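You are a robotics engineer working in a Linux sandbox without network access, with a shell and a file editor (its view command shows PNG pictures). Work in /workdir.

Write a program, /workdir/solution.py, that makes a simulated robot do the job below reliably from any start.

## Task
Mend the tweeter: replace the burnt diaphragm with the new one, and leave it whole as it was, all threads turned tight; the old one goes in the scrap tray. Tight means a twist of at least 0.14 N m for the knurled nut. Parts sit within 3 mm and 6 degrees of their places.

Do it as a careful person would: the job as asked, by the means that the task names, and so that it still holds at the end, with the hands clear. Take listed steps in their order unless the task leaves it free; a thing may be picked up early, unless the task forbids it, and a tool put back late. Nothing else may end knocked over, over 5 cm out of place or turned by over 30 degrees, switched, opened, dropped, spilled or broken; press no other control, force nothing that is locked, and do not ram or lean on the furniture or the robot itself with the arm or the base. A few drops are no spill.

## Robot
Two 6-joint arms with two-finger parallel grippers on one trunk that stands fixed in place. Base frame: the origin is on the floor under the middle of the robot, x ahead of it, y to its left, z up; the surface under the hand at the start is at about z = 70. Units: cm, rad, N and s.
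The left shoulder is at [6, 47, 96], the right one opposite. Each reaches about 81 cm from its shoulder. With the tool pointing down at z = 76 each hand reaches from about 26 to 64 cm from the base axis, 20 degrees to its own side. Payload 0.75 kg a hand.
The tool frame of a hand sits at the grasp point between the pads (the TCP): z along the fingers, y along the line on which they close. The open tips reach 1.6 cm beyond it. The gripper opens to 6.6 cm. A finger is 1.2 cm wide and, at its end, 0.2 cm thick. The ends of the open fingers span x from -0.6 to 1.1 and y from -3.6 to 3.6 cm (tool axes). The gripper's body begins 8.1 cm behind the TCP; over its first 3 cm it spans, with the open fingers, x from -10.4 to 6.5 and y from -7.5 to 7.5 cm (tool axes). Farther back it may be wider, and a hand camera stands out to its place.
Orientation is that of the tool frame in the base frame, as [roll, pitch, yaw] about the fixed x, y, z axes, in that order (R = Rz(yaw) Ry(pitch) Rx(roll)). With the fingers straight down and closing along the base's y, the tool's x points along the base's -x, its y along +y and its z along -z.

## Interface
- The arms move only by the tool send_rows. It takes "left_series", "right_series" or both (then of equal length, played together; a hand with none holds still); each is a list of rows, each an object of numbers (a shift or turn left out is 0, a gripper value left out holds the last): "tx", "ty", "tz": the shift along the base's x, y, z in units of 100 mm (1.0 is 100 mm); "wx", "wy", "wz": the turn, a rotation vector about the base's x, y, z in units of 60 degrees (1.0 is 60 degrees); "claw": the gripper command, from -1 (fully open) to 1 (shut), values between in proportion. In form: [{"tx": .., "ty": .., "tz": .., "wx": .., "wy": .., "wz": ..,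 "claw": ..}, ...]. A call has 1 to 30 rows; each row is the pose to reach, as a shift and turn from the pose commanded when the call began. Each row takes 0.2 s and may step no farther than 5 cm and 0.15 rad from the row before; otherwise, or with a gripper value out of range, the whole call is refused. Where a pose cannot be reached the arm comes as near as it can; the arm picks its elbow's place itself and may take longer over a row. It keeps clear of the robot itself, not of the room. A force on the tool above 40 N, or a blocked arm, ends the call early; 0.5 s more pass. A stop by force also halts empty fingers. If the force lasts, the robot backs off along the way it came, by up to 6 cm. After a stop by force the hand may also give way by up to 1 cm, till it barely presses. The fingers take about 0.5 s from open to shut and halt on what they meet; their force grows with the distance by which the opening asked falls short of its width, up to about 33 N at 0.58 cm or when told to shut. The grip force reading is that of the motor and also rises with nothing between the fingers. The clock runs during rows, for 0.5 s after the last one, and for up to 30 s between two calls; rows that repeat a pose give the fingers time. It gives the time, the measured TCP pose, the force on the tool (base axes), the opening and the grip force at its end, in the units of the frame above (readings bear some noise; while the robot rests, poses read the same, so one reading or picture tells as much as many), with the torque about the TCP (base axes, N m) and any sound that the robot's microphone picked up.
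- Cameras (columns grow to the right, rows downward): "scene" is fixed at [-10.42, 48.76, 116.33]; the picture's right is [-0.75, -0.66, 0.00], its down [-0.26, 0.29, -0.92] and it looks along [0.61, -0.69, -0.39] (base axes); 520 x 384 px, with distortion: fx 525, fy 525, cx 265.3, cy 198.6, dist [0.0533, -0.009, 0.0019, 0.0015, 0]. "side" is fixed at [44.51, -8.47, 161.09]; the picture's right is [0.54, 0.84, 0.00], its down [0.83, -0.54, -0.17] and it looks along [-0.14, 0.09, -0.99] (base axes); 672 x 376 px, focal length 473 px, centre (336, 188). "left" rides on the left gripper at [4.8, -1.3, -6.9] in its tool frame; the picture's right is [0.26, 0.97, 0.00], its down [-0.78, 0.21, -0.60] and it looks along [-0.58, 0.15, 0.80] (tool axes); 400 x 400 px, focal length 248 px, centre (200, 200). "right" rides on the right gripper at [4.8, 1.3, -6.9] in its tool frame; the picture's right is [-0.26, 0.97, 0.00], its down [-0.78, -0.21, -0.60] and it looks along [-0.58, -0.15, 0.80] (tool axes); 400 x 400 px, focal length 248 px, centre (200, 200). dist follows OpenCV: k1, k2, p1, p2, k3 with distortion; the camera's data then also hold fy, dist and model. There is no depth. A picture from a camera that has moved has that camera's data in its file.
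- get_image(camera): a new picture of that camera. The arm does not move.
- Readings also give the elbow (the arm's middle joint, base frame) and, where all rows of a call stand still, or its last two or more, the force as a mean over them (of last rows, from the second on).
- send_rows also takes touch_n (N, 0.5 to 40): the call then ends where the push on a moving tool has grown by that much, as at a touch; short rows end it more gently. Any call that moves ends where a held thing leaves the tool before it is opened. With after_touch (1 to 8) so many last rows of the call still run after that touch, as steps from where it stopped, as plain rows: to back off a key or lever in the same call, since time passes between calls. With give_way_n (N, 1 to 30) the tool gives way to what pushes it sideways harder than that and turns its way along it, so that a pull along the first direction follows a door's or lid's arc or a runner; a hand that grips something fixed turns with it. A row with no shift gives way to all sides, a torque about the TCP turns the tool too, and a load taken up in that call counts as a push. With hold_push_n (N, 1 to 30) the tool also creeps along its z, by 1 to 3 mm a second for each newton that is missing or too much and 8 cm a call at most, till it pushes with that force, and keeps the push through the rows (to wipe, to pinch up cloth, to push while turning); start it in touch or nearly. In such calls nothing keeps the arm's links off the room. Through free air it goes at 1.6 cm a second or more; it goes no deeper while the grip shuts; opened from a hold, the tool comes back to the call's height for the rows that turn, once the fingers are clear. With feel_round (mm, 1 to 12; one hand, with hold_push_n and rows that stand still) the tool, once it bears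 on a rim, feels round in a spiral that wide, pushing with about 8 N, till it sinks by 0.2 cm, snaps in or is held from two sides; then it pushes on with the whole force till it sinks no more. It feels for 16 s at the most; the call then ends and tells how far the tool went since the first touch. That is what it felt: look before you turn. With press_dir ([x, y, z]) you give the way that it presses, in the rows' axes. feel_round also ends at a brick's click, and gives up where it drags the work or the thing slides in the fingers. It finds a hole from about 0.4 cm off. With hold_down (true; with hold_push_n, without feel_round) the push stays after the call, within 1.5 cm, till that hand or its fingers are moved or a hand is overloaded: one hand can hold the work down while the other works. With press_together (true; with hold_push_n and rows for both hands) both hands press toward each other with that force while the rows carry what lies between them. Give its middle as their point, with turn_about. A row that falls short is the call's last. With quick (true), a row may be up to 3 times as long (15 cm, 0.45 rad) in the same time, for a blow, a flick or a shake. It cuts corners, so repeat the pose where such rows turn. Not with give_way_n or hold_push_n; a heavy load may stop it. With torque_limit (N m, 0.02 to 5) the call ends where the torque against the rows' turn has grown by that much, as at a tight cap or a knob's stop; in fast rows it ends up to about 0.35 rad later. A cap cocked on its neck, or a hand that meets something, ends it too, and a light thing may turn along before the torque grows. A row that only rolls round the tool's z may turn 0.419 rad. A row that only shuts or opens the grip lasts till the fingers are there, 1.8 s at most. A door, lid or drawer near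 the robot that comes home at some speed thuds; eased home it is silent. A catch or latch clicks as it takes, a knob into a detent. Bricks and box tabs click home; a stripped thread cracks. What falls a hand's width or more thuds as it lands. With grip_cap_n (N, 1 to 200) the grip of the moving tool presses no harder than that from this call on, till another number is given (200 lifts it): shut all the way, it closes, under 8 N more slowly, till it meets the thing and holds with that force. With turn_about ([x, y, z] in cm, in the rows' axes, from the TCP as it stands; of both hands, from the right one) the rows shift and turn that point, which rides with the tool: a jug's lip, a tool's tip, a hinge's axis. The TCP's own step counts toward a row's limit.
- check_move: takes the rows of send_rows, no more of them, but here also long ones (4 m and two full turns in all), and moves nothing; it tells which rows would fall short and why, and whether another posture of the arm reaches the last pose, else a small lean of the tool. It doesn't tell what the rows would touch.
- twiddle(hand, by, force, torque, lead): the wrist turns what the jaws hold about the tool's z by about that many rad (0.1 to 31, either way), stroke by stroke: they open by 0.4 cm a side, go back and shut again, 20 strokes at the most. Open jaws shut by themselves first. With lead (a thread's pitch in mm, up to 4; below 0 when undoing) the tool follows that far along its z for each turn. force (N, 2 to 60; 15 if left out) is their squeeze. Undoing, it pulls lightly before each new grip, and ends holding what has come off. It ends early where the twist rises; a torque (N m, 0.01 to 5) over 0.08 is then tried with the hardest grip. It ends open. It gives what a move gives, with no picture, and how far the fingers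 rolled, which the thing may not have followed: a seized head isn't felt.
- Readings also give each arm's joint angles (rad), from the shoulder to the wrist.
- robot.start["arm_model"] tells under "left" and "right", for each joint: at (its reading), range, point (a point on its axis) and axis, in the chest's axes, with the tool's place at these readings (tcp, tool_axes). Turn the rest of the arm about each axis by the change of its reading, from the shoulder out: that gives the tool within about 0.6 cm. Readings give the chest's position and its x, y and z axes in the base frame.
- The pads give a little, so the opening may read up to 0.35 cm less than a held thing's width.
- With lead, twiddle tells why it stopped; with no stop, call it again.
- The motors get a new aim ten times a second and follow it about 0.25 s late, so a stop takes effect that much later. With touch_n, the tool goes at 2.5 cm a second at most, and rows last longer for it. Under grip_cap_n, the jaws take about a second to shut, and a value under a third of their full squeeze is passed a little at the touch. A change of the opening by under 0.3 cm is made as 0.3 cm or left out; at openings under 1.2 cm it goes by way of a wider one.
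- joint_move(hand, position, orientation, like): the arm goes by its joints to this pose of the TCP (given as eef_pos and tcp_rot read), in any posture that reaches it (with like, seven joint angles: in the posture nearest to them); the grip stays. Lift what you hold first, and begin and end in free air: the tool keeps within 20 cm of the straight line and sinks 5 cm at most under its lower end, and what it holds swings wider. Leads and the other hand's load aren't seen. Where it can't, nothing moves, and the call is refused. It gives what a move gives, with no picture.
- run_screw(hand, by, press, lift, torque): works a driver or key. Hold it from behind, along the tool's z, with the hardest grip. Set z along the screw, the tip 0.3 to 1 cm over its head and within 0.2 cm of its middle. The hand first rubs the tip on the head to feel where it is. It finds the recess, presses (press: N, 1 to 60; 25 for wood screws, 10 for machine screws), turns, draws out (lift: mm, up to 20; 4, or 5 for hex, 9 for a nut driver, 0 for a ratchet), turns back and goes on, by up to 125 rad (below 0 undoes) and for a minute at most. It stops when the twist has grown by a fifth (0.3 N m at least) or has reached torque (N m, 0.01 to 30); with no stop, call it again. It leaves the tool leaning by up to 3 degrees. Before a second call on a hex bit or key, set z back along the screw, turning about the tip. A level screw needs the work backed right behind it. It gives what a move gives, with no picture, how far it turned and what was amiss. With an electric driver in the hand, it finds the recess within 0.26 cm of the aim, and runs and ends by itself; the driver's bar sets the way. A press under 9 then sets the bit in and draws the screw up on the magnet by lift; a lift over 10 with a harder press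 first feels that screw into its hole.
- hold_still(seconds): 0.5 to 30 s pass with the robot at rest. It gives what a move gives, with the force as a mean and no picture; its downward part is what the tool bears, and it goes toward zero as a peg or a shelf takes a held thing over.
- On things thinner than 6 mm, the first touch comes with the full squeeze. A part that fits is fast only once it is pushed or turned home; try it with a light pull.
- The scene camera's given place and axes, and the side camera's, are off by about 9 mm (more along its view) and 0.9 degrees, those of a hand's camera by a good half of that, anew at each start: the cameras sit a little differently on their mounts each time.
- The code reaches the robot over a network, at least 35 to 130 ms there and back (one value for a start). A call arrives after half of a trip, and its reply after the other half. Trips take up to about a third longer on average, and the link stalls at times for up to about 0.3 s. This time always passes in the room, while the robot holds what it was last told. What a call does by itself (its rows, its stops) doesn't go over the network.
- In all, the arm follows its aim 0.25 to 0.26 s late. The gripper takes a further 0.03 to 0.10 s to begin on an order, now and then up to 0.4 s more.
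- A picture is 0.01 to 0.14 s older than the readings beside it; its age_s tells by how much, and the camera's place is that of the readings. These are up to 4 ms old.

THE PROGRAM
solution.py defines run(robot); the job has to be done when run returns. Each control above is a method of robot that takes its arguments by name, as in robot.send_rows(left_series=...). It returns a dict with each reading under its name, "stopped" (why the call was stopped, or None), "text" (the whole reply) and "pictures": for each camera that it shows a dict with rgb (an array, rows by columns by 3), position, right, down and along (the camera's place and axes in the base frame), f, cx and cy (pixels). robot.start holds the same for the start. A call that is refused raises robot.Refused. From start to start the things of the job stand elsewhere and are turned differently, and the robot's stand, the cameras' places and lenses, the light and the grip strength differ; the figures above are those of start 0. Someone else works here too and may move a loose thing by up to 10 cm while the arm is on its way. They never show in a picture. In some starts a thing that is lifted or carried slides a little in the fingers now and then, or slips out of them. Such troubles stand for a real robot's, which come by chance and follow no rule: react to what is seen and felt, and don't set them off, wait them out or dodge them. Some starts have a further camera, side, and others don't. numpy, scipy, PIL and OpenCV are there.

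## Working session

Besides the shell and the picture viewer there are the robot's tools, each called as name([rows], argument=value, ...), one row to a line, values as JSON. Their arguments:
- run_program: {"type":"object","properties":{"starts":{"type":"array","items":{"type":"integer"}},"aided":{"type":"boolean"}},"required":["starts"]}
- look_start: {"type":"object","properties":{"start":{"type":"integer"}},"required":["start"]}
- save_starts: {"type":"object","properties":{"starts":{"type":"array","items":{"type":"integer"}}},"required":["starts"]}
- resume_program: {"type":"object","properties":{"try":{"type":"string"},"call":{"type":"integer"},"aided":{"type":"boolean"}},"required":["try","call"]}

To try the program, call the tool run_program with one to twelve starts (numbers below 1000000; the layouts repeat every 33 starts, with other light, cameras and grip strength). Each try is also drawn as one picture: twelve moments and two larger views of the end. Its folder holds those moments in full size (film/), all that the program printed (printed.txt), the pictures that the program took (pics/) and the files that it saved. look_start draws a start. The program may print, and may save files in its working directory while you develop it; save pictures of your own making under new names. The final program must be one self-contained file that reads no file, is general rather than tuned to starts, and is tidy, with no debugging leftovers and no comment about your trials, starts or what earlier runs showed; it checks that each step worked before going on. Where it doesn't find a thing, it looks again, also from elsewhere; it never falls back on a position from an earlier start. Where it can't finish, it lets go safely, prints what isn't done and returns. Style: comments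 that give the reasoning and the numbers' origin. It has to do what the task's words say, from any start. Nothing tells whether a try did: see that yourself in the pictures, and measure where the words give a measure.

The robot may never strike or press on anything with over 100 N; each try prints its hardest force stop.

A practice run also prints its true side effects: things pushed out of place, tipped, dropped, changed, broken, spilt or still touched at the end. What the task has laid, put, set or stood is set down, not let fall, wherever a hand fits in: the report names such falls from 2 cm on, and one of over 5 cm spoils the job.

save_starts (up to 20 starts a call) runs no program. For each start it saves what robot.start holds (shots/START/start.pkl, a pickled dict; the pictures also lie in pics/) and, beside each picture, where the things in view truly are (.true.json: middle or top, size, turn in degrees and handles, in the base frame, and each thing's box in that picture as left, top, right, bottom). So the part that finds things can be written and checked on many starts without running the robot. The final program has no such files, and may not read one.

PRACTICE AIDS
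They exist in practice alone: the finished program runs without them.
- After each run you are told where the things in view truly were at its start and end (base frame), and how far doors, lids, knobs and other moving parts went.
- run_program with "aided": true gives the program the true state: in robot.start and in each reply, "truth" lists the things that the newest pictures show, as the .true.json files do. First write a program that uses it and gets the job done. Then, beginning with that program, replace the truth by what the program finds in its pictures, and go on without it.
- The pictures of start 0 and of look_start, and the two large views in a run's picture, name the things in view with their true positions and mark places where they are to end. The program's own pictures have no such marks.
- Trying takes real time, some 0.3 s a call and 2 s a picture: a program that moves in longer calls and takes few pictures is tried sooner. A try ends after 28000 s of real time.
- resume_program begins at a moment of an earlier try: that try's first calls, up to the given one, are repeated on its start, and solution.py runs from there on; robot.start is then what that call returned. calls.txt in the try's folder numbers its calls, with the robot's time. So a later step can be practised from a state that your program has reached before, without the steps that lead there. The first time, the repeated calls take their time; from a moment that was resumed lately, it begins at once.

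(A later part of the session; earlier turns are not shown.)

```bash
cd /workdir && ls && ls old | tail -20 && wc -l src/*.py solution.py && cat build.sh mk.sh lint.sh
```

```text
an1.py
an2.py
an3.py
an4.py
an5.py
an6.py
ba.py
batch.py
build.sh
col.py
cs.py
ed.py
ex.py
falls.py
findtest.py
ft.py
ft2.py
ft3.py
ft4.py
kin.py
lg.sh
lib.py
lint.sh
m6.py
m6v.py
m7.py
maha.py
mk.sh
nuttest.py
old
osc.py
path.py
pdbg.py
picktest.py
pics
plantest.py
runs
seektest.py
sheet.py
shots
show.py
solution.py
src
start0
stats.py
t1.py
t2.py
tight.py
v
x1.py
x10.py
x11.py
x12.py
x2.py
x3.py
x4.py
x5.py
x6.py
x7.py
x8.py
x9.py
xd.py
cal0.pkl
cal0.py
cal1.py
cal2.py
exp2.py
exp3.py
exp4.py
exp_base.py
final_034.py
final_038.py
src_0
src_027
src_029
src_030
src_034
src_038
tab.py
   172 src/a_head.py
   217 src/b_shapes.py
   296 src/c_vision.py
   419 src/d_arm.py
   121 src/dev.py
   370 src/e_room.py
   767 src/f_job.py
  2479 solution.py
  4841 total
#!/bin/sh
# ./build.sh final | ./build.sh harness.py [LAST [RUN CHECKPOINT|pPIC]]
cd /workdir
cat src/[a-g]_*.py > solution.py
if [ "$1" != final ]; then
cat src/dev.py $1 >> solution.py
python3 - "$@" <<'P'
import sys,glob,pickle,base64,numpy as np
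a=sys.argv[1:]; r=''
if len(a)>2:
    D=pickle.load(open(glob.glob(f'runs/{a[2]}/dev.pkl')[0],'rb'))
    if a[3][0]!='p': c=D['checkpoints'][int(a[3])]
    else:
        i=int(a[3][1:]); p=D['pics'][i]; c=max((c for c in D['checkpoints'].values() if c['n']<=p['call']),key=lambda c:c['k'])
        c['n']=p['call']; c['truth']=p['truth']; c['reread']=True; c['working']=['right','left'].index(p['side'])
        for d in c['arms']:
            q=[x for x in D['pics'][:i+1] if x['side']==d['side']][-1]; k=[x for x in D['calls'] if x['side']==d['side'] and x['call']<=p['call']][-1]
            d.update(state=q['state'],covariance=q['cov'],aim=k['aim'],learned=k['learned'])
        for d,(n,pl,T) in zip(c['things'],p['things']):
            d.update(place=pl,rest=T)
            if T is None:
                d['fell']=True; L=[x['things'][[t[0] for t in x['things']].index(n)][2] for x in D['pics'][:i]]; d['last']=[x for x in L if x is not None][-1]
    r=base64.b64encode(pickle.dumps(c)).decode(); print('resume at call',c['n'])
open('solution.py','a').write(f'LAST={a[1] if len(a)>1 else 8}\nRESUME={r!r}\n')
P
fi
python3 -c "exec(open('solution.py').read())"
#!/bin/sh
# ./mk.sh MODES MAXDROP PDROP [RUN CHECKPOINT]
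cd /workdir
(cat x3.py xd.py; echo "MODES='$1'.split(','); MAXDROP=$2; PDROP=$3"; cat x11.py $EXTRA) > /tmp/h.py
./build.sh /tmp/h.py ${LAST:-11} $4 $5
#!/bin/sh
cd /workdir; awk 'length>120{print FILENAME": "FNR": "$0}' src/[a-f]_*.py
```

```bash
cd /workdir && cat src/e_room.py
```

```text
# ---------------------------------------------------------------- the things and the room

PLAY = 1.15             # how much wider the fingers open; they come down within 3 mm of their aim
MOST_LEAN = 0.66        # rad; beyond it the hand's body or its camera meets the board
ACROSS = downward((0, 0, 0), np.pi / 2)     # an upright tool that closes across a thing's width


class Kind:
    """The shape of a thing, with its frame in the middle of its foot, and how it is held.
    It is made of upright pieces as skin() takes them; the first gives its outline and height."""

    def __init__(self, edges, hold, *pieces):
        self.half, self.corner, self.height = np.array(pieces[0][0]), pieces[0][1], pieces[0][3]
        self.edges, self.pieces, self.colours = edges, pieces, [piece[4] for piece in pieces]
        self.round = self.half[0] == self.half[1]
        self.solids = [prism(rounded(half, corner, 0.5)[0], bottom, top) for half, corner, bottom, top, _ in pieces]
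        self.hull, self.skin = np.vstack(self.solids), skin(pieces, 0.22 if self.round else 0.5)
        self.top = self.hull[:, 2].max()
        outline = rounded(self.half, self.corner, 0.5)[0]
        self.foot = lifted(np.r_[outline, 0.5 * outline[::3], [(0, 0)]], 0.0)
        self.hold = hold                    # the fingertips' height above its foot
        self.width = 2 * self.half[0]
        self.opening = self.width + PLAY
        self.grasps, self.costs = map(np.array, zip(*self.ways_to_hold()))

    def ways_to_hold(self):
        """Tool poses in its frame, with a cost for each. A flat part is held across its
        width, its middle at the middle of the pads; a lean about the line on which they close
        gains reach and leaves them flat on its sides."""
        tips = UP * self.hold
        if self.round:
            return [(downward(tips + UP * TIP, yaw), 0.0) for yaw in np.arange(12) * np.pi / 6]
        return [(turned(downward(tips + UP * TIP, yaw) @ pose((-0.3, 0, 0)), (lean, 0, 0), tips), 15 * abs(lean))
                for yaw in (np.pi / 2, -np.pi / 2) for lean in (0, 0.08, -0.08, 0.16, -0.16, 0.26, -0.26, 0.36, -0.36)]

    def tipped(self, T):
        """Where its middle comes to lie when it is let go at a pose and tips about its lowest point."""
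        hull = apply(T, self.hull)
        low = hull[hull[:, 2] < hull[:, 2].min() + 0.1].mean(axis=0)
        lever = T[:3, 3] - low
        return low[:2] + lever[:2] * np.linalg.norm(lever) / (np.linalg.norm(lever[:2]) + 0.01)

    def ways_to_pick(self):
        """Tool poses in its frame for when it lies askew, each with the width held and a cost.
        A flat part that stands on edge is taken by its faces, beside the dome."""
        middle, pads = (self.pieces[0][2] + self.height) / 2, pose((-0.35, 0, 0))
        for spin in np.arange(0, 2 * np.pi, np.pi / 12 if self.round else np.pi):
            for lean in np.arange(-3.12 if self.round else -1.56, 3.14, 0.06):
                # To be turned over, a flat part is held by the end that will be on top, and so
                # that the camera's side of the hand, the shorter one, will be below.
                for along in (0,) if self.round else (0, 1.2, -1.2, 2.2, -2.2) if lean < 1.6 else (-2.2,):
                    held = flat(0, 0, middle, spin) @ pose((0, along, 0), turn((lean, 0, 0))) @ ACROSS
                    for depth in (0.55, 0.3, 0.1):
                        yield held @ pose(UP * (depth - TIP)) @ pads, self.width, 0.5 * abs(along) - 4 * depth
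        for point in () if self.round else rounded((1.2, 2.8), 0.6, 0.6)[0]:
            for heading in np.arange(0, 2 * np.pi, np.pi / 12):
                for way in (1, -1):
                    held = flat(*point, middle, heading) @ pose(R=turn((way * np.pi / 2, 0, 0))) @ pose(UP * -TIP)
                    if abs(point[1]) > 2.1 and outside(held[:3, 3], self.half, self.corner) > 0:
                        yield held @ pads, self.height, 0.0


def disc(radius, bottom, top, colour):
    return (radius, radius), radius, bottom, top, colour


DOME = disc(1.9, FLANGE, 0.95, like_grey), disc(1.4, 0.95, 1.4, like_grey), disc(0.7, 1.4, 1.7, like_grey)
NEW = Kind(diaphragm_edges, 0.2, (PART_HALF, PART_CORNER, 0, FLANGE, like_red), *DOME)
BURNT = Kind(diaphragm_edges, 0.2, (PART_HALF, PART_CORNER, 0, FLANGE, like_brown), *DOME)
COVER = Kind(cover_edges, 0.45, (PART_HALF, PART_CORNER, 0, COVER_HEIGHT, like_black),
             (LABEL_HALF, 0.1, COVER_HEIGHT, COVER_HEIGHT + 0.01, like_white))
NUT = Kind(nut_edges, 0.35, disc(NUT_RADIUS, COLLAR_HEIGHT, NUT_HEIGHT, like_brass),
           disc(COLLAR_RADIUS, 0, COLLAR_HEIGHT, like_brass), disc(HOLE_RADIUS, -0.01, NUT_HEIGHT + 0.01, like_hole))
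TRAY = Kind(tray_edges, 0.0, (TRAY_HALF, TRAY_CORNER, 0, TRAY_HEIGHT, like_yellow))

STUDS, ASIDE, IN_TRAY, ASKEW, HELD = "on the studs", "aside", "in the tray", "askew", "in the hand"


class Thing:
    def __init__(self, name, kind, seat=None, place=ASIDE):
        self.name, self.kind, self.seat, self.place = name, kind, seat, place
        self.rest = seat if place == STUDS else None    # its pose when no hand has it
        self.arm = self.grasp = self.grip = None        # else the arm, the grasp, its pose in the tool
        self.width = None                               # and the width held
        self.last = np.eye(4)                           # where it was before it was lost
        self.fell = False                               # since a hand last set it down
        self.failed = []                                # the side of each hand that missed it

    @property
    def pose(self):
        return self.arm.tool() @ self.grip if self.place == HELD else self.rest

    def lies(self, T, place):
        self.rest, self.place, self.arm, self.grip = T, place, None, None

    def held(self, arm, grasp):
        """The fingers have shut on it, and so have centred it."""
        self.grip = inv(arm.tool()) @ self.rest
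        self.grip[1, 3] -= apply(self.grip, UP * self.kind.height / 2)[1]
        self.arm, self.grasp, self.width, self.place, self.fell = arm, grasp, arm.width, HELD, False

    def lose(self):
        self.last = self.last if self.pose is None else self.pose
        self.fell = self.fell or self.place in (HELD, ASKEW)
        self.lies(None, ASIDE)

    def is_seated(self):
        """Within the task's 3 mm and 6 degrees of its place on the studs."""
        return (self.place == STUDS and np.abs((self.rest - self.seat)[:3, 3]).max() < 0.3
                and (self.kind.round or abs(wrap(yaw_of(self.rest), np.pi)) < 0.1))


def way_out(tool):
    """The steepest way along which open fingers leave what is between them."""
    way = UP - tool[2, 1] * tool[:3, 1]
    return way / np.linalg.norm(way)


def withdrawn(tool):
    """The pose to which open fingers leave what they have laid down. A part that stood on
    its end tips toward a hand that leans far, so that one draws back instead of up."""
    return shifted(tool, -6.0 * tool[:3, 2] if tilt_of(tool) < np.pi - 0.9 else 2.0 * way_out(tool))


class Room:
    """What stands where, and what follows from that for seeing and for moving."""

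    def __init__(self):
        self.tray = Thing("scrap tray", TRAY)
        self.new = Thing("new diaphragm", NEW, flat(0, 0, STEEL_TOP))
        self.burnt = Thing("burnt diaphragm", BURNT, flat(0, 0, STEEL_TOP), STUDS)
        self.cover = Thing("cover", COVER, flat(0, 0, STEEL_TOP + FLANGE), STUDS)
        self.nuts = [Thing(name, NUT, flat(0, y, STEEL_TOP + FLANGE + COVER_HEIGHT), STUDS)
                     for name, y in (("right nut", -STUD_Y), ("left nut", STUD_Y))]
        self.things = [self.tray, self.new, self.burnt, self.cover] + self.nuts
        self.taken = []     # spots where something unseen was in the way

    def known(self, skip=()):
        return [thing for thing in self.things if thing.pose is not None and thing not in skip]

    def solids(self, skip=(), above=-np.inf, magnet=True):
        """Convex pieces of all that reaches above a height, and so may hide what lies there."""
        solids = [prism(circle(STUD_RADIUS + 0.05, 8, (0, y))[0], STEEL_TOP, STUD_TOP) for y in (-STUD_Y, STUD_Y)]
        if magnet:
            solids += [prism(circle(MAGNET_RADIUS, 24)[0], PLATE_TOP, STEEL_TOP),
                       prism(rounded((CLEAT_HALF, CLEAT_HALF), 2.5, 1.0)[0], 0.0, CLEAT_TOP)]
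        solids += [apply(thing.pose, solid) for thing in self.known(skip) for solid in thing.kind.solids]
        return [np.c_[solid[:, :2], np.maximum(solid[:, 2], above)] for solid in solids
                if solid[:, 2].max() > above + 0.2]

    def gap(self, points, base, skip=(), tweeter=True, close=False):
        """The least distance from each set of points to anything in the room. Each thing, and
        the pair of studs, counts as a plain block unless it is to be measured close."""
        x, z = points[..., 0], points[..., 2]
        gap = (LEAFLET_FOOT + LEAFLET_LEAN * z - x) / np.hypot(1, LEAFLET_LEAN) - 0.5
        gap = np.minimum(gap, np.maximum(x - base[0] - PLATFORM_END, z - base[2] - PLATFORM_TOP) - 0.5)
        boxes = [(thing.pose, half, corner, top if close else thing.kind.top)
                 for thing in self.known(skip) if thing.place != HELD and (tweeter or thing.place != STUDS)
                 for half, corner, _, top, _ in thing.kind.pieces[:None if close else 1]]
        if tweeter:
            boxes += [(np.eye(4), (CLEAT_HALF, CLEAT_HALF), 2.5, CLEAT_TOP),
                      (np.eye(4), (MAGNET_RADIUS, MAGNET_RADIUS), MAGNET_RADIUS, STEEL_TOP)]
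            # A stud is made thicker, lest it pass between the points.
            boxes += ([(flat(0, y), (0.5, 0.5), 0.5, STUD_TOP) for y in (-STUD_Y, STUD_Y)] if close
                      else [(np.eye(4), (STUD_RADIUS, STUD_Y + STUD_RADIUS), 0.0, STUD_TOP)])
        for T, half, corner, top in boxes:
            local = apply(inv(T), points)
            beside, z = outside(local, half, corner), local[..., 2]
            if close and T is self.tray.pose:
                beside = np.maximum(beside, np.minimum(-TRAY_WALL - beside, z - TRAY_FLOOR + 0.6))
            gap = np.minimum(gap, np.maximum(beside, np.maximum(z - top, -z - 0.3)))
        return gap.min(axis=-1)

    def is_at(self, thing, place):
        if place == STUDS:
            return thing.is_seated()
        if place == IN_TRAY and thing.place != HELD:
            foot = apply(inv(self.tray.pose) @ thing.pose, thing.kind.foot)
            return outside(foot, TRAY_HALF, TRAY_CORNER).max() < 0.2 and foot[:, 2].max() < 2 * TRAY_FLOOR + 0.4
        return thing.place in (ASIDE, IN_TRAY)

    def lying_at(self, thing, x, y, yaw):
        """The pose and kind of place of a thing that lies there: on the board, on the table or
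        in the tray, where only the burnt diaphragm may stay."""
        if thing is not self.tray and self.tray.pose is not None:
            if outside(apply(inv(self.tray.pose), (x, y, 0)), TRAY_HALF, TRAY_CORNER) < 0:
                return flat(x, y, TRAY_FLOOR, yaw), IN_TRAY if thing is self.burnt else ASKEW
        return flat(x, y, ground(np.array([x, y])), yaw), ASIDE

    def hand_gap(self, arm, thing, tools, points, place=ASKEW):
        """The least distance from points of the hand, at each of these poses, to other things."""
        points = points @ tools[..., :3, :3].swapaxes(-1, -2) + tools[..., None, :3, 3]
        return self.gap(points, arm.origin(), [thing], place != STUDS, place in (IN_TRAY, ASKEW))

    def strain(self, arm, thing, poses, place):
        """A cost for holding a thing at each pose with each of its grasps: infinite where the
        arm can't, else rising as its reach, its wrist's range or the room runs short."""
        tools = np.asarray(poses)[None] @ thing.kind.grasps[:, None]
        slack = arm.slack(tools)
        gap = self.hand_gap(arm, thing, tools, np.r_[finger_points(thing.kind.opening), body_points(2)], place)
        roll = np.abs(arm.roll_for(tools))
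        cost = (thing.kind.costs[:, None] + 0.8 * np.maximum(3 - slack, 0) ** 2 + 4 * np.maximum(1.2 - gap, 0) ** 2
                + 0.1 * roll ** 2)
        # A lean of 6 degrees, which the pads and the soft wrist still bear, gains the last 2.3 cm.
        reserve = np.min([slack - LEAST_SLACK + 2.3, gap, 5 * (2.85 - roll)], axis=0)
        # What was just possible before the grip has to stay so after the next picture.
        return np.where(reserve > (-0.25 if thing.place == HELD else 0), cost, np.inf)

    def free_spots(self, thing, base):
        """Poses on the bare board, and a cost for each: near the tweeter is best, with room
        for fingers round the neighbours."""
        yaws = [0.0] if thing.kind.round else np.arange(12) * np.pi / 6
        poses = np.array([flat(x, y, 0, yaw) for x in np.arange(BOARD_FRONT, LEAFLET_FOOT, 0.8)
                          for y in np.arange(-BOARD_SIDE, BOARD_SIDE, 1.0) for yaw in yaws])
        points = thing.kind.foot @ poses[:, :3, :3].swapaxes(1, 2) + poses[:, None, :3, 3]
        rim = np.minimum(points[..., 0] - BOARD_FRONT, BOARD_SIDE - np.abs(points[..., 1])).min(axis=1)
        gap = self.gap(points, base, [thing])
        cost = (0.1 * np.linalg.norm(poses[:, :2, 3], axis=1)
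                + np.maximum(2.5 - gap, 0) ** 2 + np.maximum(1.5 - rim, 0) ** 2)
        # A flat part may stand out over the board's rim by a fifth of its width.
        free = (gap > 0.85) & (rim > (0.3 if thing.kind.round else -1.0))
        for spot in self.taken:
            cost += 10 * np.maximum(10 - np.linalg.norm(poses[:, :2, 3] - spot, axis=1), 0)
        return poses[free], cost[free]

    def targets(self, thing, place):
        """The poses that a thing may take in the tray or on the studs."""
        if place == IN_TRAY:
            return [self.tray.pose @ flat(0, 0, TRAY_FLOOR, yaw) for yaw in np.arange(4) * np.pi / 2]
        # The cover goes back the way round that it was; the diaphragm's ends are alike.
        turns = 12 if thing.kind.round else 1 if thing is self.cover else 2
        return [thing.seat @ flat(0, 0, 0, yaw) for yaw in np.arange(turns) * 2 * np.pi / turns]

    def plan(self, arms, thing, place):
        """The arm, grasp, target and kind of place for a thing's next move. Where no arm
        reaches both ends well, it is first laid on a spot that both arms reach."""
        def strains(poses, at):
            return np.array([self.strain(arm, thing, poses, at) for arm in arms])

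        relay = 3.0
        taking = strains([thing.pose], thing.place)
        for k, arm in enumerate(arms):
            taking[k] += relay * thing.failed.count(arm.side)
        if thing.place == HELD:
            taking[:] = np.inf
            taking[arms.index(thing.arm), thing.grasp] = 0
        final = STUDS if place == ASIDE else place
        targets = self.targets(thing, final)
        ending = strains(targets, final)
        ways = [] if place == ASIDE else [(taking + ending, targets, final)]
        if place == ASIDE or ways[0][0].min() > relay:
            spots, cost = self.free_spots(thing, arms[0].origin())
            if len(spots):
                there = strains(spots, ASIDE)
                onward = (there + ending.min(axis=2, keepdims=True)).min(axis=(0, 1))
                if place == ASIDE and min(arm.slack(downward(UP * 6, 0)) for arm in arms) < 2:
                    # One arm barely reaches the tweeter: keep the strip that both reach free.
                    shared = np.min([arm.slack(spots @ downward(UP * 2, 0)) for arm in arms], axis=0)
                    cost = cost + 1.5 * np.clip(shared + 4, 0, 4)
                if thing.kind is NUT and self.cover.place == STUDS and place == ASIDE:
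                    # The cover needs most room, so it has the first choice.
                    beside = apply(inv(self.plan(arms, self.cover, ASIDE)[2]), spots[:, :3, 3])
                    cost = cost + 3 * np.maximum(3.5 - outside(beside, PART_HALF, PART_CORNER), 0) ** 2
                ways.append((taking + there + onward + cost + relay, spots, ASIDE))
        total, poses, at = min(ways, key=lambda way: way[0].min(), default=(np.array(np.inf), None, None))
        if not np.isfinite(total.min()):
            raise Trouble(f"no hand can bring the {thing.name} {place}")
        a, g, p = np.unravel_index(total.argmin(), total.shape)
        return arms[a], g, poses[p], at

    def leaning_strain(self, arm, thing, tools, width):
        """Like strain, for a hand that may lean so far that its body comes near things."""
        fingers, body = finger_points(width + PLAY), body_points(7)
        slack, roll = arm.slack(tools), arm.roll_for(tools)
        gap = np.minimum(self.hand_gap(arm, thing, tools, fingers), self.hand_gap(arm, thing, tools, body) - 1.0)
        cost = 0.8 * np.maximum(3 - slack, 0) ** 2 + 4 * np.maximum(1.0 - gap, 0) ** 2 + 0.1 * roll ** 2
        clear = (gap > 0.05) & (lowest(tools, body) > ground(tools[:, :3, 3]) + 0.7)
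        # A wrist that is nearly straight can't aim the tool sideways.
        able = (slack > LEAST_SLACK) & (np.abs(roll) < 2.6) & (arm.bend(tools) > 0.45)
        return np.where(clear & able, cost, np.inf)

    def plan_pick(self, arms, thing):
        """The arm, the tool's pose and the width held for a thing that lies askew: as nearly
        square to it as the hand can lean. None if no hand can take it."""
        grasps, widths, costs = map(np.array, zip(*thing.kind.ways_to_pick()))
        tools = thing.pose @ grasps
        leans, tilts = np.pi - tilt_of(grasps), np.pi - tilt_of(tools)
        # What is left when the hand has leaned the other way counts most. A grasp that has
        # failed would fail again, so each failure shuffles the choice more.
        costs += (40 * np.maximum(leans - MOST_LEAN + 0.15, 0) + 6 * np.minimum(leans, MOST_LEAN) ** 2 + 4 * tilts ** 2
                  + len(thing.failed) * np.random.default_rng(len(thing.failed)).random(len(costs)))
        plans = []
        for width in set(widths):
            tips = np.vstack([finger_corners(width + PLAY, sign)[:3] for sign in (1, -1)])
            above = lowest(tools, tips) > ground(thing.pose[:3, 3]) - 0.05
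            fit = (widths == width) & (tilts < MOST_LEAN + 0.03) & above
            ways = [np.array([shifted(tool, rise * way_out(tool)) for tool in tools[fit]]).reshape(-1, 4, 4)
                    for rise in (0, 1.5, 3.0, 4.5)]
            for arm in arms:
                total = costs[fit] + np.max([self.leaning_strain(arm, thing, way, width) for way in ways], axis=0)
                k = arm.cheapest(ways[0], total)
                if k is not None:
                    plans.append((total[k], arm, ways[0][k], width))
        return min(plans, key=lambda plan: plan[0])[1:] if plans else None

    def plan_righting(self, arm, thing, grip, width):
        """A pose on a free spot, as near to level as may be, for a thing held in this way."""
        kind = thing.kind
        spots, costs = self.free_spots(thing, arm.origin())
        if kind.round:
            spots = (spots[::2, None] @ np.array([flat(0, 0, 0, k * np.pi / 6) for k in range(12)])).reshape(-1, 4, 4)
            costs = np.repeat(costs[::2], 12)
        if thing is self.burnt:
            spots, costs = np.array(list(spots) + self.targets(thing, IN_TRAY)), np.r_[costs, [8.0] * 4]
        spots, costs = spots[np.argsort(costs)[:2500]], np.sort(costs)[:2500]
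        axis, needed = np.cross(UP, grip[:3, 2]), np.pi - tilt_of(grip)
        points = np.vstack([apply(grip, kind.hull)] + [finger_corners(width, sign)[:3] for sign in (1, -1)])

        def laying(lean):
            tool = ACROSS @ pose(R=turn(lean * axis / (np.linalg.norm(axis) + 1e-9)))
            return shifted(tool, -np.r_[kind.tipped(tool @ grip), lowest(tool, points)])

        def strain(tool):
            return self.leaning_strain(arm, thing, spots @ tool, width)

        # From these tilts a nut and a flat part drop level by themselves.
        drops = 0.4 if kind.round else 1.35
        leans = [min(needed, most) for most in (MOST_LEAN, 0.58, 0.5, 0.3)]
        if needed - MOST_LEAN > drops and not kind.round:
            # Held by its upper end it lets the hand lean farther. If that isn't enough, it is
            # laid back upside down, turned so that it can be taken at a better lean.
            leans = [lean for lean in (1.2, 1.13, 1.0, 0.8) if needed - lean < drops] + [needed - np.pi]
        for lean in leans:
            tool = laying(lean)
            total = costs + np.maximum(strain(tool), strain(withdrawn(tool)))
            if needed - lean > drops:
                # It will need another turn, for which the hand leans to the other side.
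                total += np.minimum(strain(laying(-MOST_LEAN)), 30)
            k = arm.cheapest(spots @ tool, total)
            if k is not None:
                return spots[k] @ tool @ grip
        raise Trouble(f"there is no room to lay the {thing.name} level")

    def plan_drag(self, arms, thing):
        """The arm, the pose of its shut fingers on a thing's face (beside a dome) and the shift
        that gives the thing most room."""
        kind, T, base = thing.kind, thing.pose, arms[0].origin()
        foot = apply(T, kind.foot)
        shifts = np.vstack([lifted(circle(length, 16)[0], 0.0) for length in (1.5, 2.5, 4)])
        gaps = np.array([self.gap(foot + share * shifts[:, None], base, [thing]) for share in (0.0, 0.3, 0.6, 1.0)])
        fit = (gaps.min(axis=0) > min(gaps[0, 0], 0.3) - 0.15) & (ground(T[:3, 3] + 1.3 * shifts) >= ground(T[:3, 3]))
        # The hand's body needs some 12 cm between the thing and the robot's platform.
        gain = np.minimum(gaps[-1], 2.2) + 0.3 * np.minimum(T[0, 3] + shifts[:, 0] - base[0] - PLATFORM_END, 12)
        shift = shifts[np.where(fit, gain - 0.1 * np.linalg.norm(shifts, axis=1), -np.inf).argmax()]
        if kind.round:
            points = [np.r_[apply(T, UP * kind.height / 2)[:2], apply(T, kind.hull)[:, 2].max()]]
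        elif T[2, 2] < 0:
            points = [T[:3, 3]]
        else:
            points = apply(T, [(0, y, kind.height) for y in ((0,) if kind is COVER else (-2.45, 2.45))])
        tools = np.array([downward(point + UP * TIP, yaw_of(T) + yaw) @ pose((-0.35, 0, 0))
                          for point in points for yaw in (0, np.pi)])
        for arm in arms if fit.any() and (kind.round or abs(T[2, 2]) > 0.87) else ():
            ways = [np.array([arm.within_reach(shifted(tool, share * shift)) for tool in tools]) for share in (0, 1)]
            k = arm.cheapest(ways[0], sum(self.leaning_strain(arm, thing, way, -PLAY) for way in ways))
            if k is not None and tilt_of(ways[0][k]) > np.pi - 0.4:
                return arm, ways[0][k], shift
        raise Trouble(f"no hand can take the {thing.name} as it lies")
```

```bash
cd /workdir && sed -n 1,420p src/f_job.py
```

```text
# ---------------------------------------------------------------- the job

BOARD_Z = 71.2         # the board lies on a table at about 70; the pictures refine this
NUT_FREE = 0.45        # cm that a nut climbs, in about six turns, before it comes off
CARRY_HEIGHT = 3.7     # clears the tray, the tallest thing that may have been moved into the way
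SHUT = 0.0
TIGHT = 0.14           # N m, from the task


class Job:
    def __init__(self, robot):
        self.arms = [Arm(robot, "right"), Arm(robot, "left")]
        self.room = Room()
        self.working = None

    # ---- seeing

    def look(self, arm):
        """Takes a picture and corrects the arm's place by it. A surprise may come from a hand
        that still swings, so it counts only in a second picture, taken after a pause."""
        picture, solids = arm.picture(), self.room.solids(magnet=False)
        # From low down and far aside the magnet shows only as a corner, which misleads.
        x, y, z = arm.tool()[:3, 3]
        if np.hypot(x, y) < z + 2:
            picture.magnet = arm.see_magnet(picture, solids, surprise=4)
            if picture.magnet is None:
                arm.wait()
                picture = arm.picture()
                picture.magnet = arm.seek_magnet(picture, solids)
        return picture

    def doubt_magnet(self):
        for arm in self.arms:
            arm.doubt_magnet()

    def hidden(self, arm, picture, skip, height):
        solids = [apply(inv(picture.camera), solid) for solid in self.room.solids(skip, height)]
        return picture.mask(arm.own_solids() + solids)

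    def measure(self, arm, picture, thing, expected, doubt, changes=(), span=0.0, shown=0.3, met=0.7):
        """Fits a thing at an expected pose, or else within span of that pose with one of these
        changes, and gives its pose in the room. None unless so large a share of its outline
        is shown, and so large a share of that is met."""
        kind = thing.kind
        prior = inv(picture.camera) @ expected
        if prior[2, 3] < 3:
            return None
        inside = self.room.lying_at(thing, *expected[:2, 3], 0.0)[1] != ASIDE
        hidden = self.hidden(arm, picture, [thing] + [self.room.tray] * inside, expected[2, 3] + kind.height)
        fits = [picture.fit(kind.edges, prior, doubt, hidden, None, (5, 4, 3, 2, 2))]
        for change in changes if fits[0].share < 0.85 else ():
            pixels = 2 * int(span * picture.f / prior[2, 3] / 2 + 1)
            start = picture.search(kind.edges, [prior @ change], hidden, pixels)
            fits.append(picture.fit(kind.edges, prior @ change, doubt, hidden, start, (6, 4, 3, 2, 2)))
        fit = max(fits, key=lambda fit: fit.share * fit.count)
        if fit.share < met or fit.count < shown * len(kind.edges(inv(prior)[:3, 3])):
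            return None
        return picture.camera @ fit.pose

    def measure_lying(self, arm, picture, thing, expected, **shares):
        """The height is measured too, since the arm knows its own only to some 3 mm away
        from the magnet."""
        doubt = spread((0.01, 0.01, 0.002 if thing.kind.round else 0.2), (1, 1, 0.2))
        turns = [flat(0, 0, 0, yaw) for yaw in ((0,) if thing.kind.round else (0, 0.12, -0.12))]
        T = self.measure(arm, picture, thing, expected, doubt, turns, 1.2, **shares)
        return None if T is None else flat(*T[:3, 3], yaw_of(T))

    def see_lying(self, arm, picture, thing, **shares):
        """Measures a thing that lies about where it was last seen."""
        T = self.measure_lying(arm, picture, thing, thing.pose, **shares)
        if T is None:
            raise Lost(thing, "is not where it was")
        thing.rest = T

    def held_by(self, arm):
        return [thing for thing in self.room.things if thing.arm is arm]

    def feel_held(self, thing):
        if thing.arm.width < thing.width / 2:
            raise Lost(thing, "has slipped out of the fingers")

    def see_held(self, thing):
        """Measures how a thing sits in the fingers. They centre it; it may slide between them
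        and swing about the line on which they close."""
        arm = thing.arm
        self.feel_held(thing)
        picture = self.look(arm)
        R = np.kron(np.eye(2), thing.grip[:3, :3])
        doubt = R.T @ spread((0.01, 0.05, 0.002 if thing.kind.round else 0.03), (0.3, 0.06, 0.15)) @ R
        slides = [flat(0, 0, z) for z in (0, -0.3, -0.6, -0.9, 0.4)]
        T = self.measure(arm, picture, thing, picture.camera @ inv(arm.mount()) @ thing.grip, doubt, slides, 0.8)
        if T is not None:
            thing.grip = arm.mount() @ inv(picture.camera) @ T
        return T is not None

    # ---- searching

    def overview(self, arm):
        return self.view(arm, (-3, 8 * arm.sign, 0), 32, -0.25 * arm.sign)

    def locate(self, arm):
        """Finds the tweeter from high above the table. Till then the room's frame is the base's."""
        self.take_turn(arm)
        for x, y, yaw in ((29, 6, -0.25), (34, 0, -0.25), (27, 14, 0.0), (36, 12, 0.2), (26, -4, -0.5)):
            at = (x, y * arm.sign, BOARD_Z + 28)
            arm.move(turned(downward(at, yaw * arm.sign), (0, -0.17, 0), at), speed=3.5, claw=claw_for(FULL_WIDTH))
            picture = arm.picture()
            top = TopView(picture, picture.mask(arm.own_solids()), (20, 58), (-28, 28), BOARD_Z + 2)
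            state, covariance = arm.state.copy(), arm.covariance.copy()
            for spot in top.spots((PLATE_HALF, PLATE_HALF), 1.0, like_tweeter, top.seen):
                for turn_by in (0.0, 0.2, -0.2):
                    arm.state[6:10] = *-turn(UP * turn_by) @ (*spot[:2], BOARD_Z), turn_by
                    fit = arm.see_magnet(picture, self.room.solids(magnet=False))
                    if fit is not None and fit.share > 0.85:
                        break
                    arm.state, arm.covariance = state.copy(), covariance.copy()
                else:
                    continue
                # A drawing in the leaflet could pass in one picture, but not in two.
                if self.overview(arm).magnet is not None:
                    return
                arm.state, arm.covariance = state, covariance
                break
        raise Trouble("the tweeter can't be found")

    def spots(self, arm, picture, thing):
        """The poses and places where a picture shows a thing's colour and outline."""
        kind, room = thing.kind, self.room
        # Brass and the tray are much the same colour; any other part may be seen in the tray.
        skip = [thing] if kind is NUT else [thing, room.tray]
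        top = TopView(picture, self.hidden(arm, picture, skip, 0.0), (BOARD_FRONT - 6, LEAFLET_FOOT),
                      (-BOARD_SIDE - 6, BOARD_SIDE + 6), kind.height)
        spots = top.spots(kind.half, kind.corner, kind.colours[0], ground(top.grid) == 0)
        # Its two ends look alike: take it to have turned as little as may be.
        before = yaw_of(thing.last)
        return [room.lying_at(thing, x, y, before + wrap(yaw - before, np.pi)) for x, y, yaw in spots]

    def pick_out(self, arm, picture, thing):
        """Takes the first spot in a picture whose edges are the thing's too. True if there is one."""
        for guess, place in self.spots(arm, picture, thing):
            T = self.measure_lying(arm, picture, thing, guess, shown=0.65, met=0.75)
            if T is not None:
                thing.lies(T, place)
                return True
        return False

    def see_from_above(self, thing):
        point = thing.pose[:3, 3]
        arm = self.nearest_arm(point)
        self.see_lying(arm, self.view(arm, point, 20, 0.0), thing)

    def nearest_arm(self, point):
        return max(self.arms, key=lambda arm: arm.slack(downward(point, 0)))

    def sight(self, arm, picture, thing):
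        room, seen = self.room, inv(picture.camera)
        # Brass can't be told from brass, nor from the tray.
        alike = [apply(seen @ other.pose, other.kind.hull) for other in room.known([thing])
                 if thing.kind is NUT and other.kind in (NUT, TRAY)]
        return Sight(picture, picture.mask(arm.own_solids() + alike),
                     picture.mask([apply(seen, solid) for solid in room.solids([thing])]), thing.kind.colours)

    def likely_pose(self, sights, thing, near):
        """The pose in which a thing fits these sights near a point, and how surely."""
        T, sure = match(sights, thing.kind, near)
        middle = apply(T, [UP * thing.kind.height / 2])
        return T, sure if self.room.gap(middle, self.arms[0].origin(), [thing], close=True) > -0.05 else -1

    def way_up(self, arm, pictures, T):
        """Settles which end of a standing nut is on top, as their outlines differ too little.
        On its plain face only the hole meets edges, a third of the points; on its collar nearly all do."""
        middle = apply(T, UP * NUT_HEIGHT / 2)
        upright = flat(*middle - UP * NUT_HEIGHT / 2)
        fits = [picture.fit(collar_edges, inv(picture.camera) @ upright, spread(0.01, 0.2),
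                            picture.mask(arm.own_solids()), None, (3, 2, 2)) for picture in pictures]
        return turned(upright, (np.pi, 0, 0), middle) if np.median([fit.share for fit in fits]) > 0.58 else upright

    def examine(self, thing, point):
        """Looks at a point from all round, for a thing that may lie there any way up."""
        arm = self.nearest_arm(point)
        views = [(13, yaw * arm.sign, 0.75) for yaw in (1.4, 0.5, -0.5, -1.4)] + [(14, 0.0)]
        pictures = [self.view(arm, point, *view) for view in views]
        T, sure = self.likely_pose([self.sight(arm, picture, thing) for picture in pictures], thing, point)
        if sure < 0.35:
            return False
        if thing.kind is NUT and abs(T[2, 2]) > 0.9:
            T = self.way_up(arm, pictures, T)
        # Its two ends look alike: take it to have turned as little as may be.
        T = T @ flat(0, 0, 0, np.pi * (T[:3, 1] @ thing.last[:3, 1] < 0))
        level, place = self.room.lying_at(thing, *T[:2, 3], yaw_of(T))
        # The lowest thing that it could lie on is 0.9 cm high.
        heights = apply(T, thing.kind.foot)[:, 2] - level[2, 3]
        if T[2, 2] > 0 and np.ptp(heights) < 0.55 and abs(heights.mean()) < 0.6:
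            level = self.measure_lying(arm, pictures[-1], thing, level)
            if level is not None:
                thing.lies(level, place)
                return True
        thing.lies(T, ASKEW)
        if thing.kind is not NUT and self.room.gap(apply(T, thing.kind.foot), arm.origin(), [thing]) > 0.3:
            self.room.taken.append(T[:2, 3])    # it lies on something that isn't known to be there
        return True

    def look_on_studs(self, thing):
        arm = self.nearest_arm(thing.seat[:3, 3])
        picture = self.view(arm, thing.seat[:3, 3], 10, 0.0)
        for rise in (0.0, NUT_FREE):
            T = self.measure(arm, picture, thing, raised(thing.seat, rise), spread(0.02, (0.1, 0.1, 0.15)), met=0.75)
            if T is not None:
                thing.lies(flat(*T[:3, 3], yaw_of(T)), STUDS)
                return True
        return False

    def look_in_tray(self, nut):
        """A nut in the tray stands out by its edges alone."""
        floor = raised(self.room.tray.pose, TRAY_FLOOR)
        arm = self.nearest_arm(floor[:3, 3])
        picture = self.view(arm, floor[:3, 3], 14, 0.0)
        starts = [flat(x, y) for x in (-2.2, 2.2) for y in (-2.7, 2.7)]
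        T = self.measure(arm, picture, nut, floor, spread(0.01, (2, 2, 0.1)), starts, 2.2, shown=0.65, met=0.8)
        if T is not None:
            nut.lies(flat(*T[:3, 3]), ASKEW)
        return T is not None

    def find(self, thing):
        """Searches for a thing: where it was last, from high up, and then all over the board.
        One that has fallen may lie any way up, so one picture isn't trusted for it."""
        last = thing.last[:3, 3]
        if thing.seat is not None and last[2] > STEEL_TOP / 2 and np.hypot(*last[:2]) < 2 * MAGNET_RADIUS:
            if self.look_on_studs(thing):
                return
        points = [(x, y, 0) for x in (-9, 1) for y in (-20, -10, 0, 10, 20) if (x, y) != (1, 0)]
        points.sort(key=lambda point: np.linalg.norm(point - last))
        first = [((np.clip(last[0], BOARD_FRONT, 2), last[1], 0), 20, 0.0)]
        first += [((-3, 8 * sign, 0), 32, -0.25 * sign) for sign in ((1, -1) if last[1] > 0 else (-1, 1))]
        for views in [first] + [[(point, 14, yaw) for point in points] for yaw in (0.0, 0.6)]:
            sights = []
            for point, height, yaw in views:
                arm = self.nearest_arm(point)
                picture = self.view(arm, point, height, yaw)
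                if not thing.fell and self.pick_out(arm, picture, thing):
                    return
                sights.append(self.sight(arm, picture, thing))
            if thing is not self.room.tray:
                guesses = [self.likely_pose(sights, thing, point) for point in blobs(sights, thing.kind.half[1], 4)]
                for T, sure in sorted(guesses, key=lambda guess: -guess[1])[:2]:
                    if sure > 0.15 and self.examine(thing, apply(T, UP * thing.kind.height / 2)):
                        return
            if thing.kind is NUT and self.look_in_tray(thing):
                return
        raise Trouble(f"the {thing.name} can't be found")

    def survey(self):
        """Learns each arm's errors from views of the magnet, and finds the tray and the new part."""
        self.arms[1].reset_command(self.home(self.arms[1]))
        for arm in self.arms:
            self.locate(arm)
            views = ((14, 0.0), (8, 1.2 * arm.sign), (8, -0.9 * arm.sign))
            if not any([self.view(arm, (0, 0, 4), *view).magnet for view in views]):
                raise Trouble("the tweeter doesn't look from near as it did from above")
            picture = self.overview(arm)
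            if not arm.knows_mount():
                raise Trouble(f"the {arm.side} camera doesn't show its fingers clearly")
            for thing in (self.room.tray, self.room.new):
                if thing.pose is None:
                    self.pick_out(arm, picture, thing)

    # ---- moving

    def home(self, arm):
        return downward((30, 30 * arm.sign, BOARD_Z + 26), 0)

    def take_turn(self, arm):
        """Only one hand is over the board at a time. A stop of either arm changes the
        commanded pose of both, so the one that has waited gets its own anew."""
        if arm is self.working:
            return
        if self.working is not None:
            self.travel(self.working, self.working.base() @ self.home(self.working))
        if arm is not None:
            arm.reset_command(self.home(arm))
        self.working = arm

    def back_off(self):
        """Lifts the working hand straight up from among things that may have shifted."""
        arm = self.working
        if arm is not None and arm.tool()[2, 3] < STUD_TOP + 3:
            arm.move(raised(arm.tool(), 3), speed=0.8)

    def outline(self, arm, width=0.0):
        """Points on a hand and on what it holds, in the tool's frame."""
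        held = [apply(thing.grip, np.r_[thing.kind.foot, thing.kind.hull[::3]]) for thing in self.held_by(arm)]
        return np.vstack([finger_points(max(arm.width, width)), body_points(5)] + held)

    def travel(self, arm, goal, width=None):
        """Goes to a pose by the lowest way that clears everything; an empty hand may set its opening."""
        start, goal = arm.tool(), arm.within_reach(goal)
        held = self.held_by(arm)
        width = None if held else width
        points = self.outline(arm, width or 0)
        floor = CARRY_HEIGHT - 0.3 if np.linalg.norm((goal - start)[:2, 3]) > 3 else -np.inf
        for height in np.arange(min(start[2, 3], goal[2, 3], 31), 32, 0.5):
            first, last = (arm.within_reach(raised(T, max(height - T[2, 3], 0))) for T in (start, goal))
            way = np.array([apply(T, points) for T in arm.sweep(first, last)])
            if way[..., 2].min() > floor and self.room.gap(way, arm.origin()).min() > 0.8:
                break
        goals = [T for T, other in ((first, start), (last, goal)) if T[2, 3] - other[2, 3] > 0.2] + [goal]
        arm.move(*goals, speed=1.5 if held else 3.5, claw=None if width is None else claw_for(width))
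        for thing in held:
            self.feel_held(thing)

    def carry(self, thing, target):
        """Carries a thing to a pose, low over the board wherever there is room, so that it
        takes no harm if it slips."""
        arm = thing.arm
        goal, points = arm.within_reach(target @ inv(thing.grip)), self.outline(arm)
        way = [raised(T, CARRY_HEIGHT - lowest(T, points)) for T in arm.sweep(arm.tool(), goal)]
        free = self.room.gap(np.array([apply(T, points) for T in way]), arm.origin()) > 0.85
        for k in range(1, len(way) - 1):
            if free[k] and free[k - 1] != free[k + 1]:
                self.travel(arm, way[k])
        self.travel(arm, goal)

    def view(self, arm, point, height, yaw, slant=0.27):
        """Looks at a point from a height above it. The fingers leave the upper half of the
        picture free, whose middle looks ahead at the usual slant."""
        self.take_turn(arm)
        point = np.array(point, float)
        T = arm.within_reach(downward(point + UP * height, yaw) @ pose((slant * (height + 6.9) - 4.8, 0, 0)), point)
        while self.room.gap(apply(T, self.outline(arm, FULL_WIDTH)), arm.origin()) < 0.9:
            T = raised(T, 1.0)
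        self.travel(arm, T, FULL_WIDTH)
        return self.look(arm)

    # ---- taking things

    def approach(self, arm, thing, grasp):
        """Brings the open fingers round a thing, looking on the way. False if it has moved so
        far, or the hand stays so far off, that the grasp must be planned anew."""
        self.take_turn(arm)
        planned = thing.pose
        top = STUD_TOP - planned[2, 3] if thing.place == STUDS else thing.kind.top
        clear = top + 0.9 - thing.kind.hold
        for _ in range(3):
            aimed = thing.pose
            self.travel(arm, raised(aimed @ grasp, clear), thing.kind.opening)
            picture = self.look(arm)
            if thing.place == STUDS:
                break
            self.see_lying(arm, picture, thing)
            if np.abs(untwist(inv(planned) @ thing.pose) * [0, 0, 5, 1, 1, 0]).max() > 1.0:
                return False
            if np.linalg.norm((thing.pose - aimed)[:2, 3]) < 0.4:
                break
        goal = thing.pose @ grasp
        arm.settle(raised(goal, clear), side=0.2, height=0.4, yaw=0.05)
        arm.move(goal, speed=0.8)
        arm.settle(goal, side=0.15, height=0.15, yaw=0.04)
        picture = self.look(arm)
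        if thing.place != STUDS:
            self.see_lying(arm, picture, thing)
        goal = thing.pose @ grasp
        arm.settle(goal, side=0.08 if thing.kind.round else 0.15, height=0.15, yaw=0.04)
        if np.linalg.norm(apply(goal, (0, 0, TIP)) - apply(arm.tool(), (0, 0, TIP))) < 0.4:
            return True
        thing.failed.append(arm.side)
        self.back_off()
        return False

    def give_up_grip(self, arm, thing, why, opening=None):
        arm.rest(opening or thing.kind.opening)
        thing.failed.append(arm.side)
        raise Lost(thing, why)

    def grip(self, arm, thing, width, play=0.35):
        """Shuts the fingers on a thing; its width reads 1.5 mm short as the pads give."""
        arm.rest(SHUT)
        if abs(arm.width - width + 0.15) > play:
            self.give_up_grip(arm, thing, "is not between the fingers", width + PLAY)

    def take(self, arm, thing, grasp):
        """Grips a thing, or unscrews it, and lifts it straight up till it is clear. One that
        binds on the studs is put back for a new grip, since carrying it would drag the tweeter."""
        place = thing.place
        if thing.kind is NUT and place == STUDS:
            self.unscrew(arm, thing)
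        else:
            self.grip(arm, thing, thing.kind.width)
        if place == STUDS:
            self.doubt_magnet()
        if thing.kind is NUT:
            # A nut is round, so its frame may be taken to have turned with the hand.
            thing.rest = flat(*thing.rest[:3, 3], yaw_of(arm.tool() @ inv(NUT.grasps[grasp])))
        start = thing.rest
        clear = STUD_TOP + 0.8 if place == STUDS else start[2, 3] + 1.2
        thing.held(arm, grasp)
        for _ in range(3):
            arm.move(raised(arm.tool(), clear - thing.pose[2, 3]), speed=0.4, free=False)
            self.see_held(thing)
            if thing.pose[2, 3] > clear - 0.45:
                return
            arm.rest()
        self.lower(thing, start, 0.0, 0.4)
        thing.lies(start, place)
        self.give_up_grip(arm, thing, "doesn't lift")

    # ---- leaving things

    def lower(self, thing, target, end, speed):
        """Lowers what is held to a height over a pose by steps, so that whatever it meets gets
        only a light push. False if it is held up on the way."""
        for _ in range(8):
            before = thing.pose[2, 3] - target[2, 3]
            aim = before - 1.0 if before > end + 1.3 else end
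            thing.arm.move(raised(target, aim) @ inv(thing.grip), speed=speed, free=False)
            self.feel_held(thing)
            if aim == end:
                return True
            if thing.pose[2, 3] - target[2, 3] > before - 0.3:
                break
        return False
```

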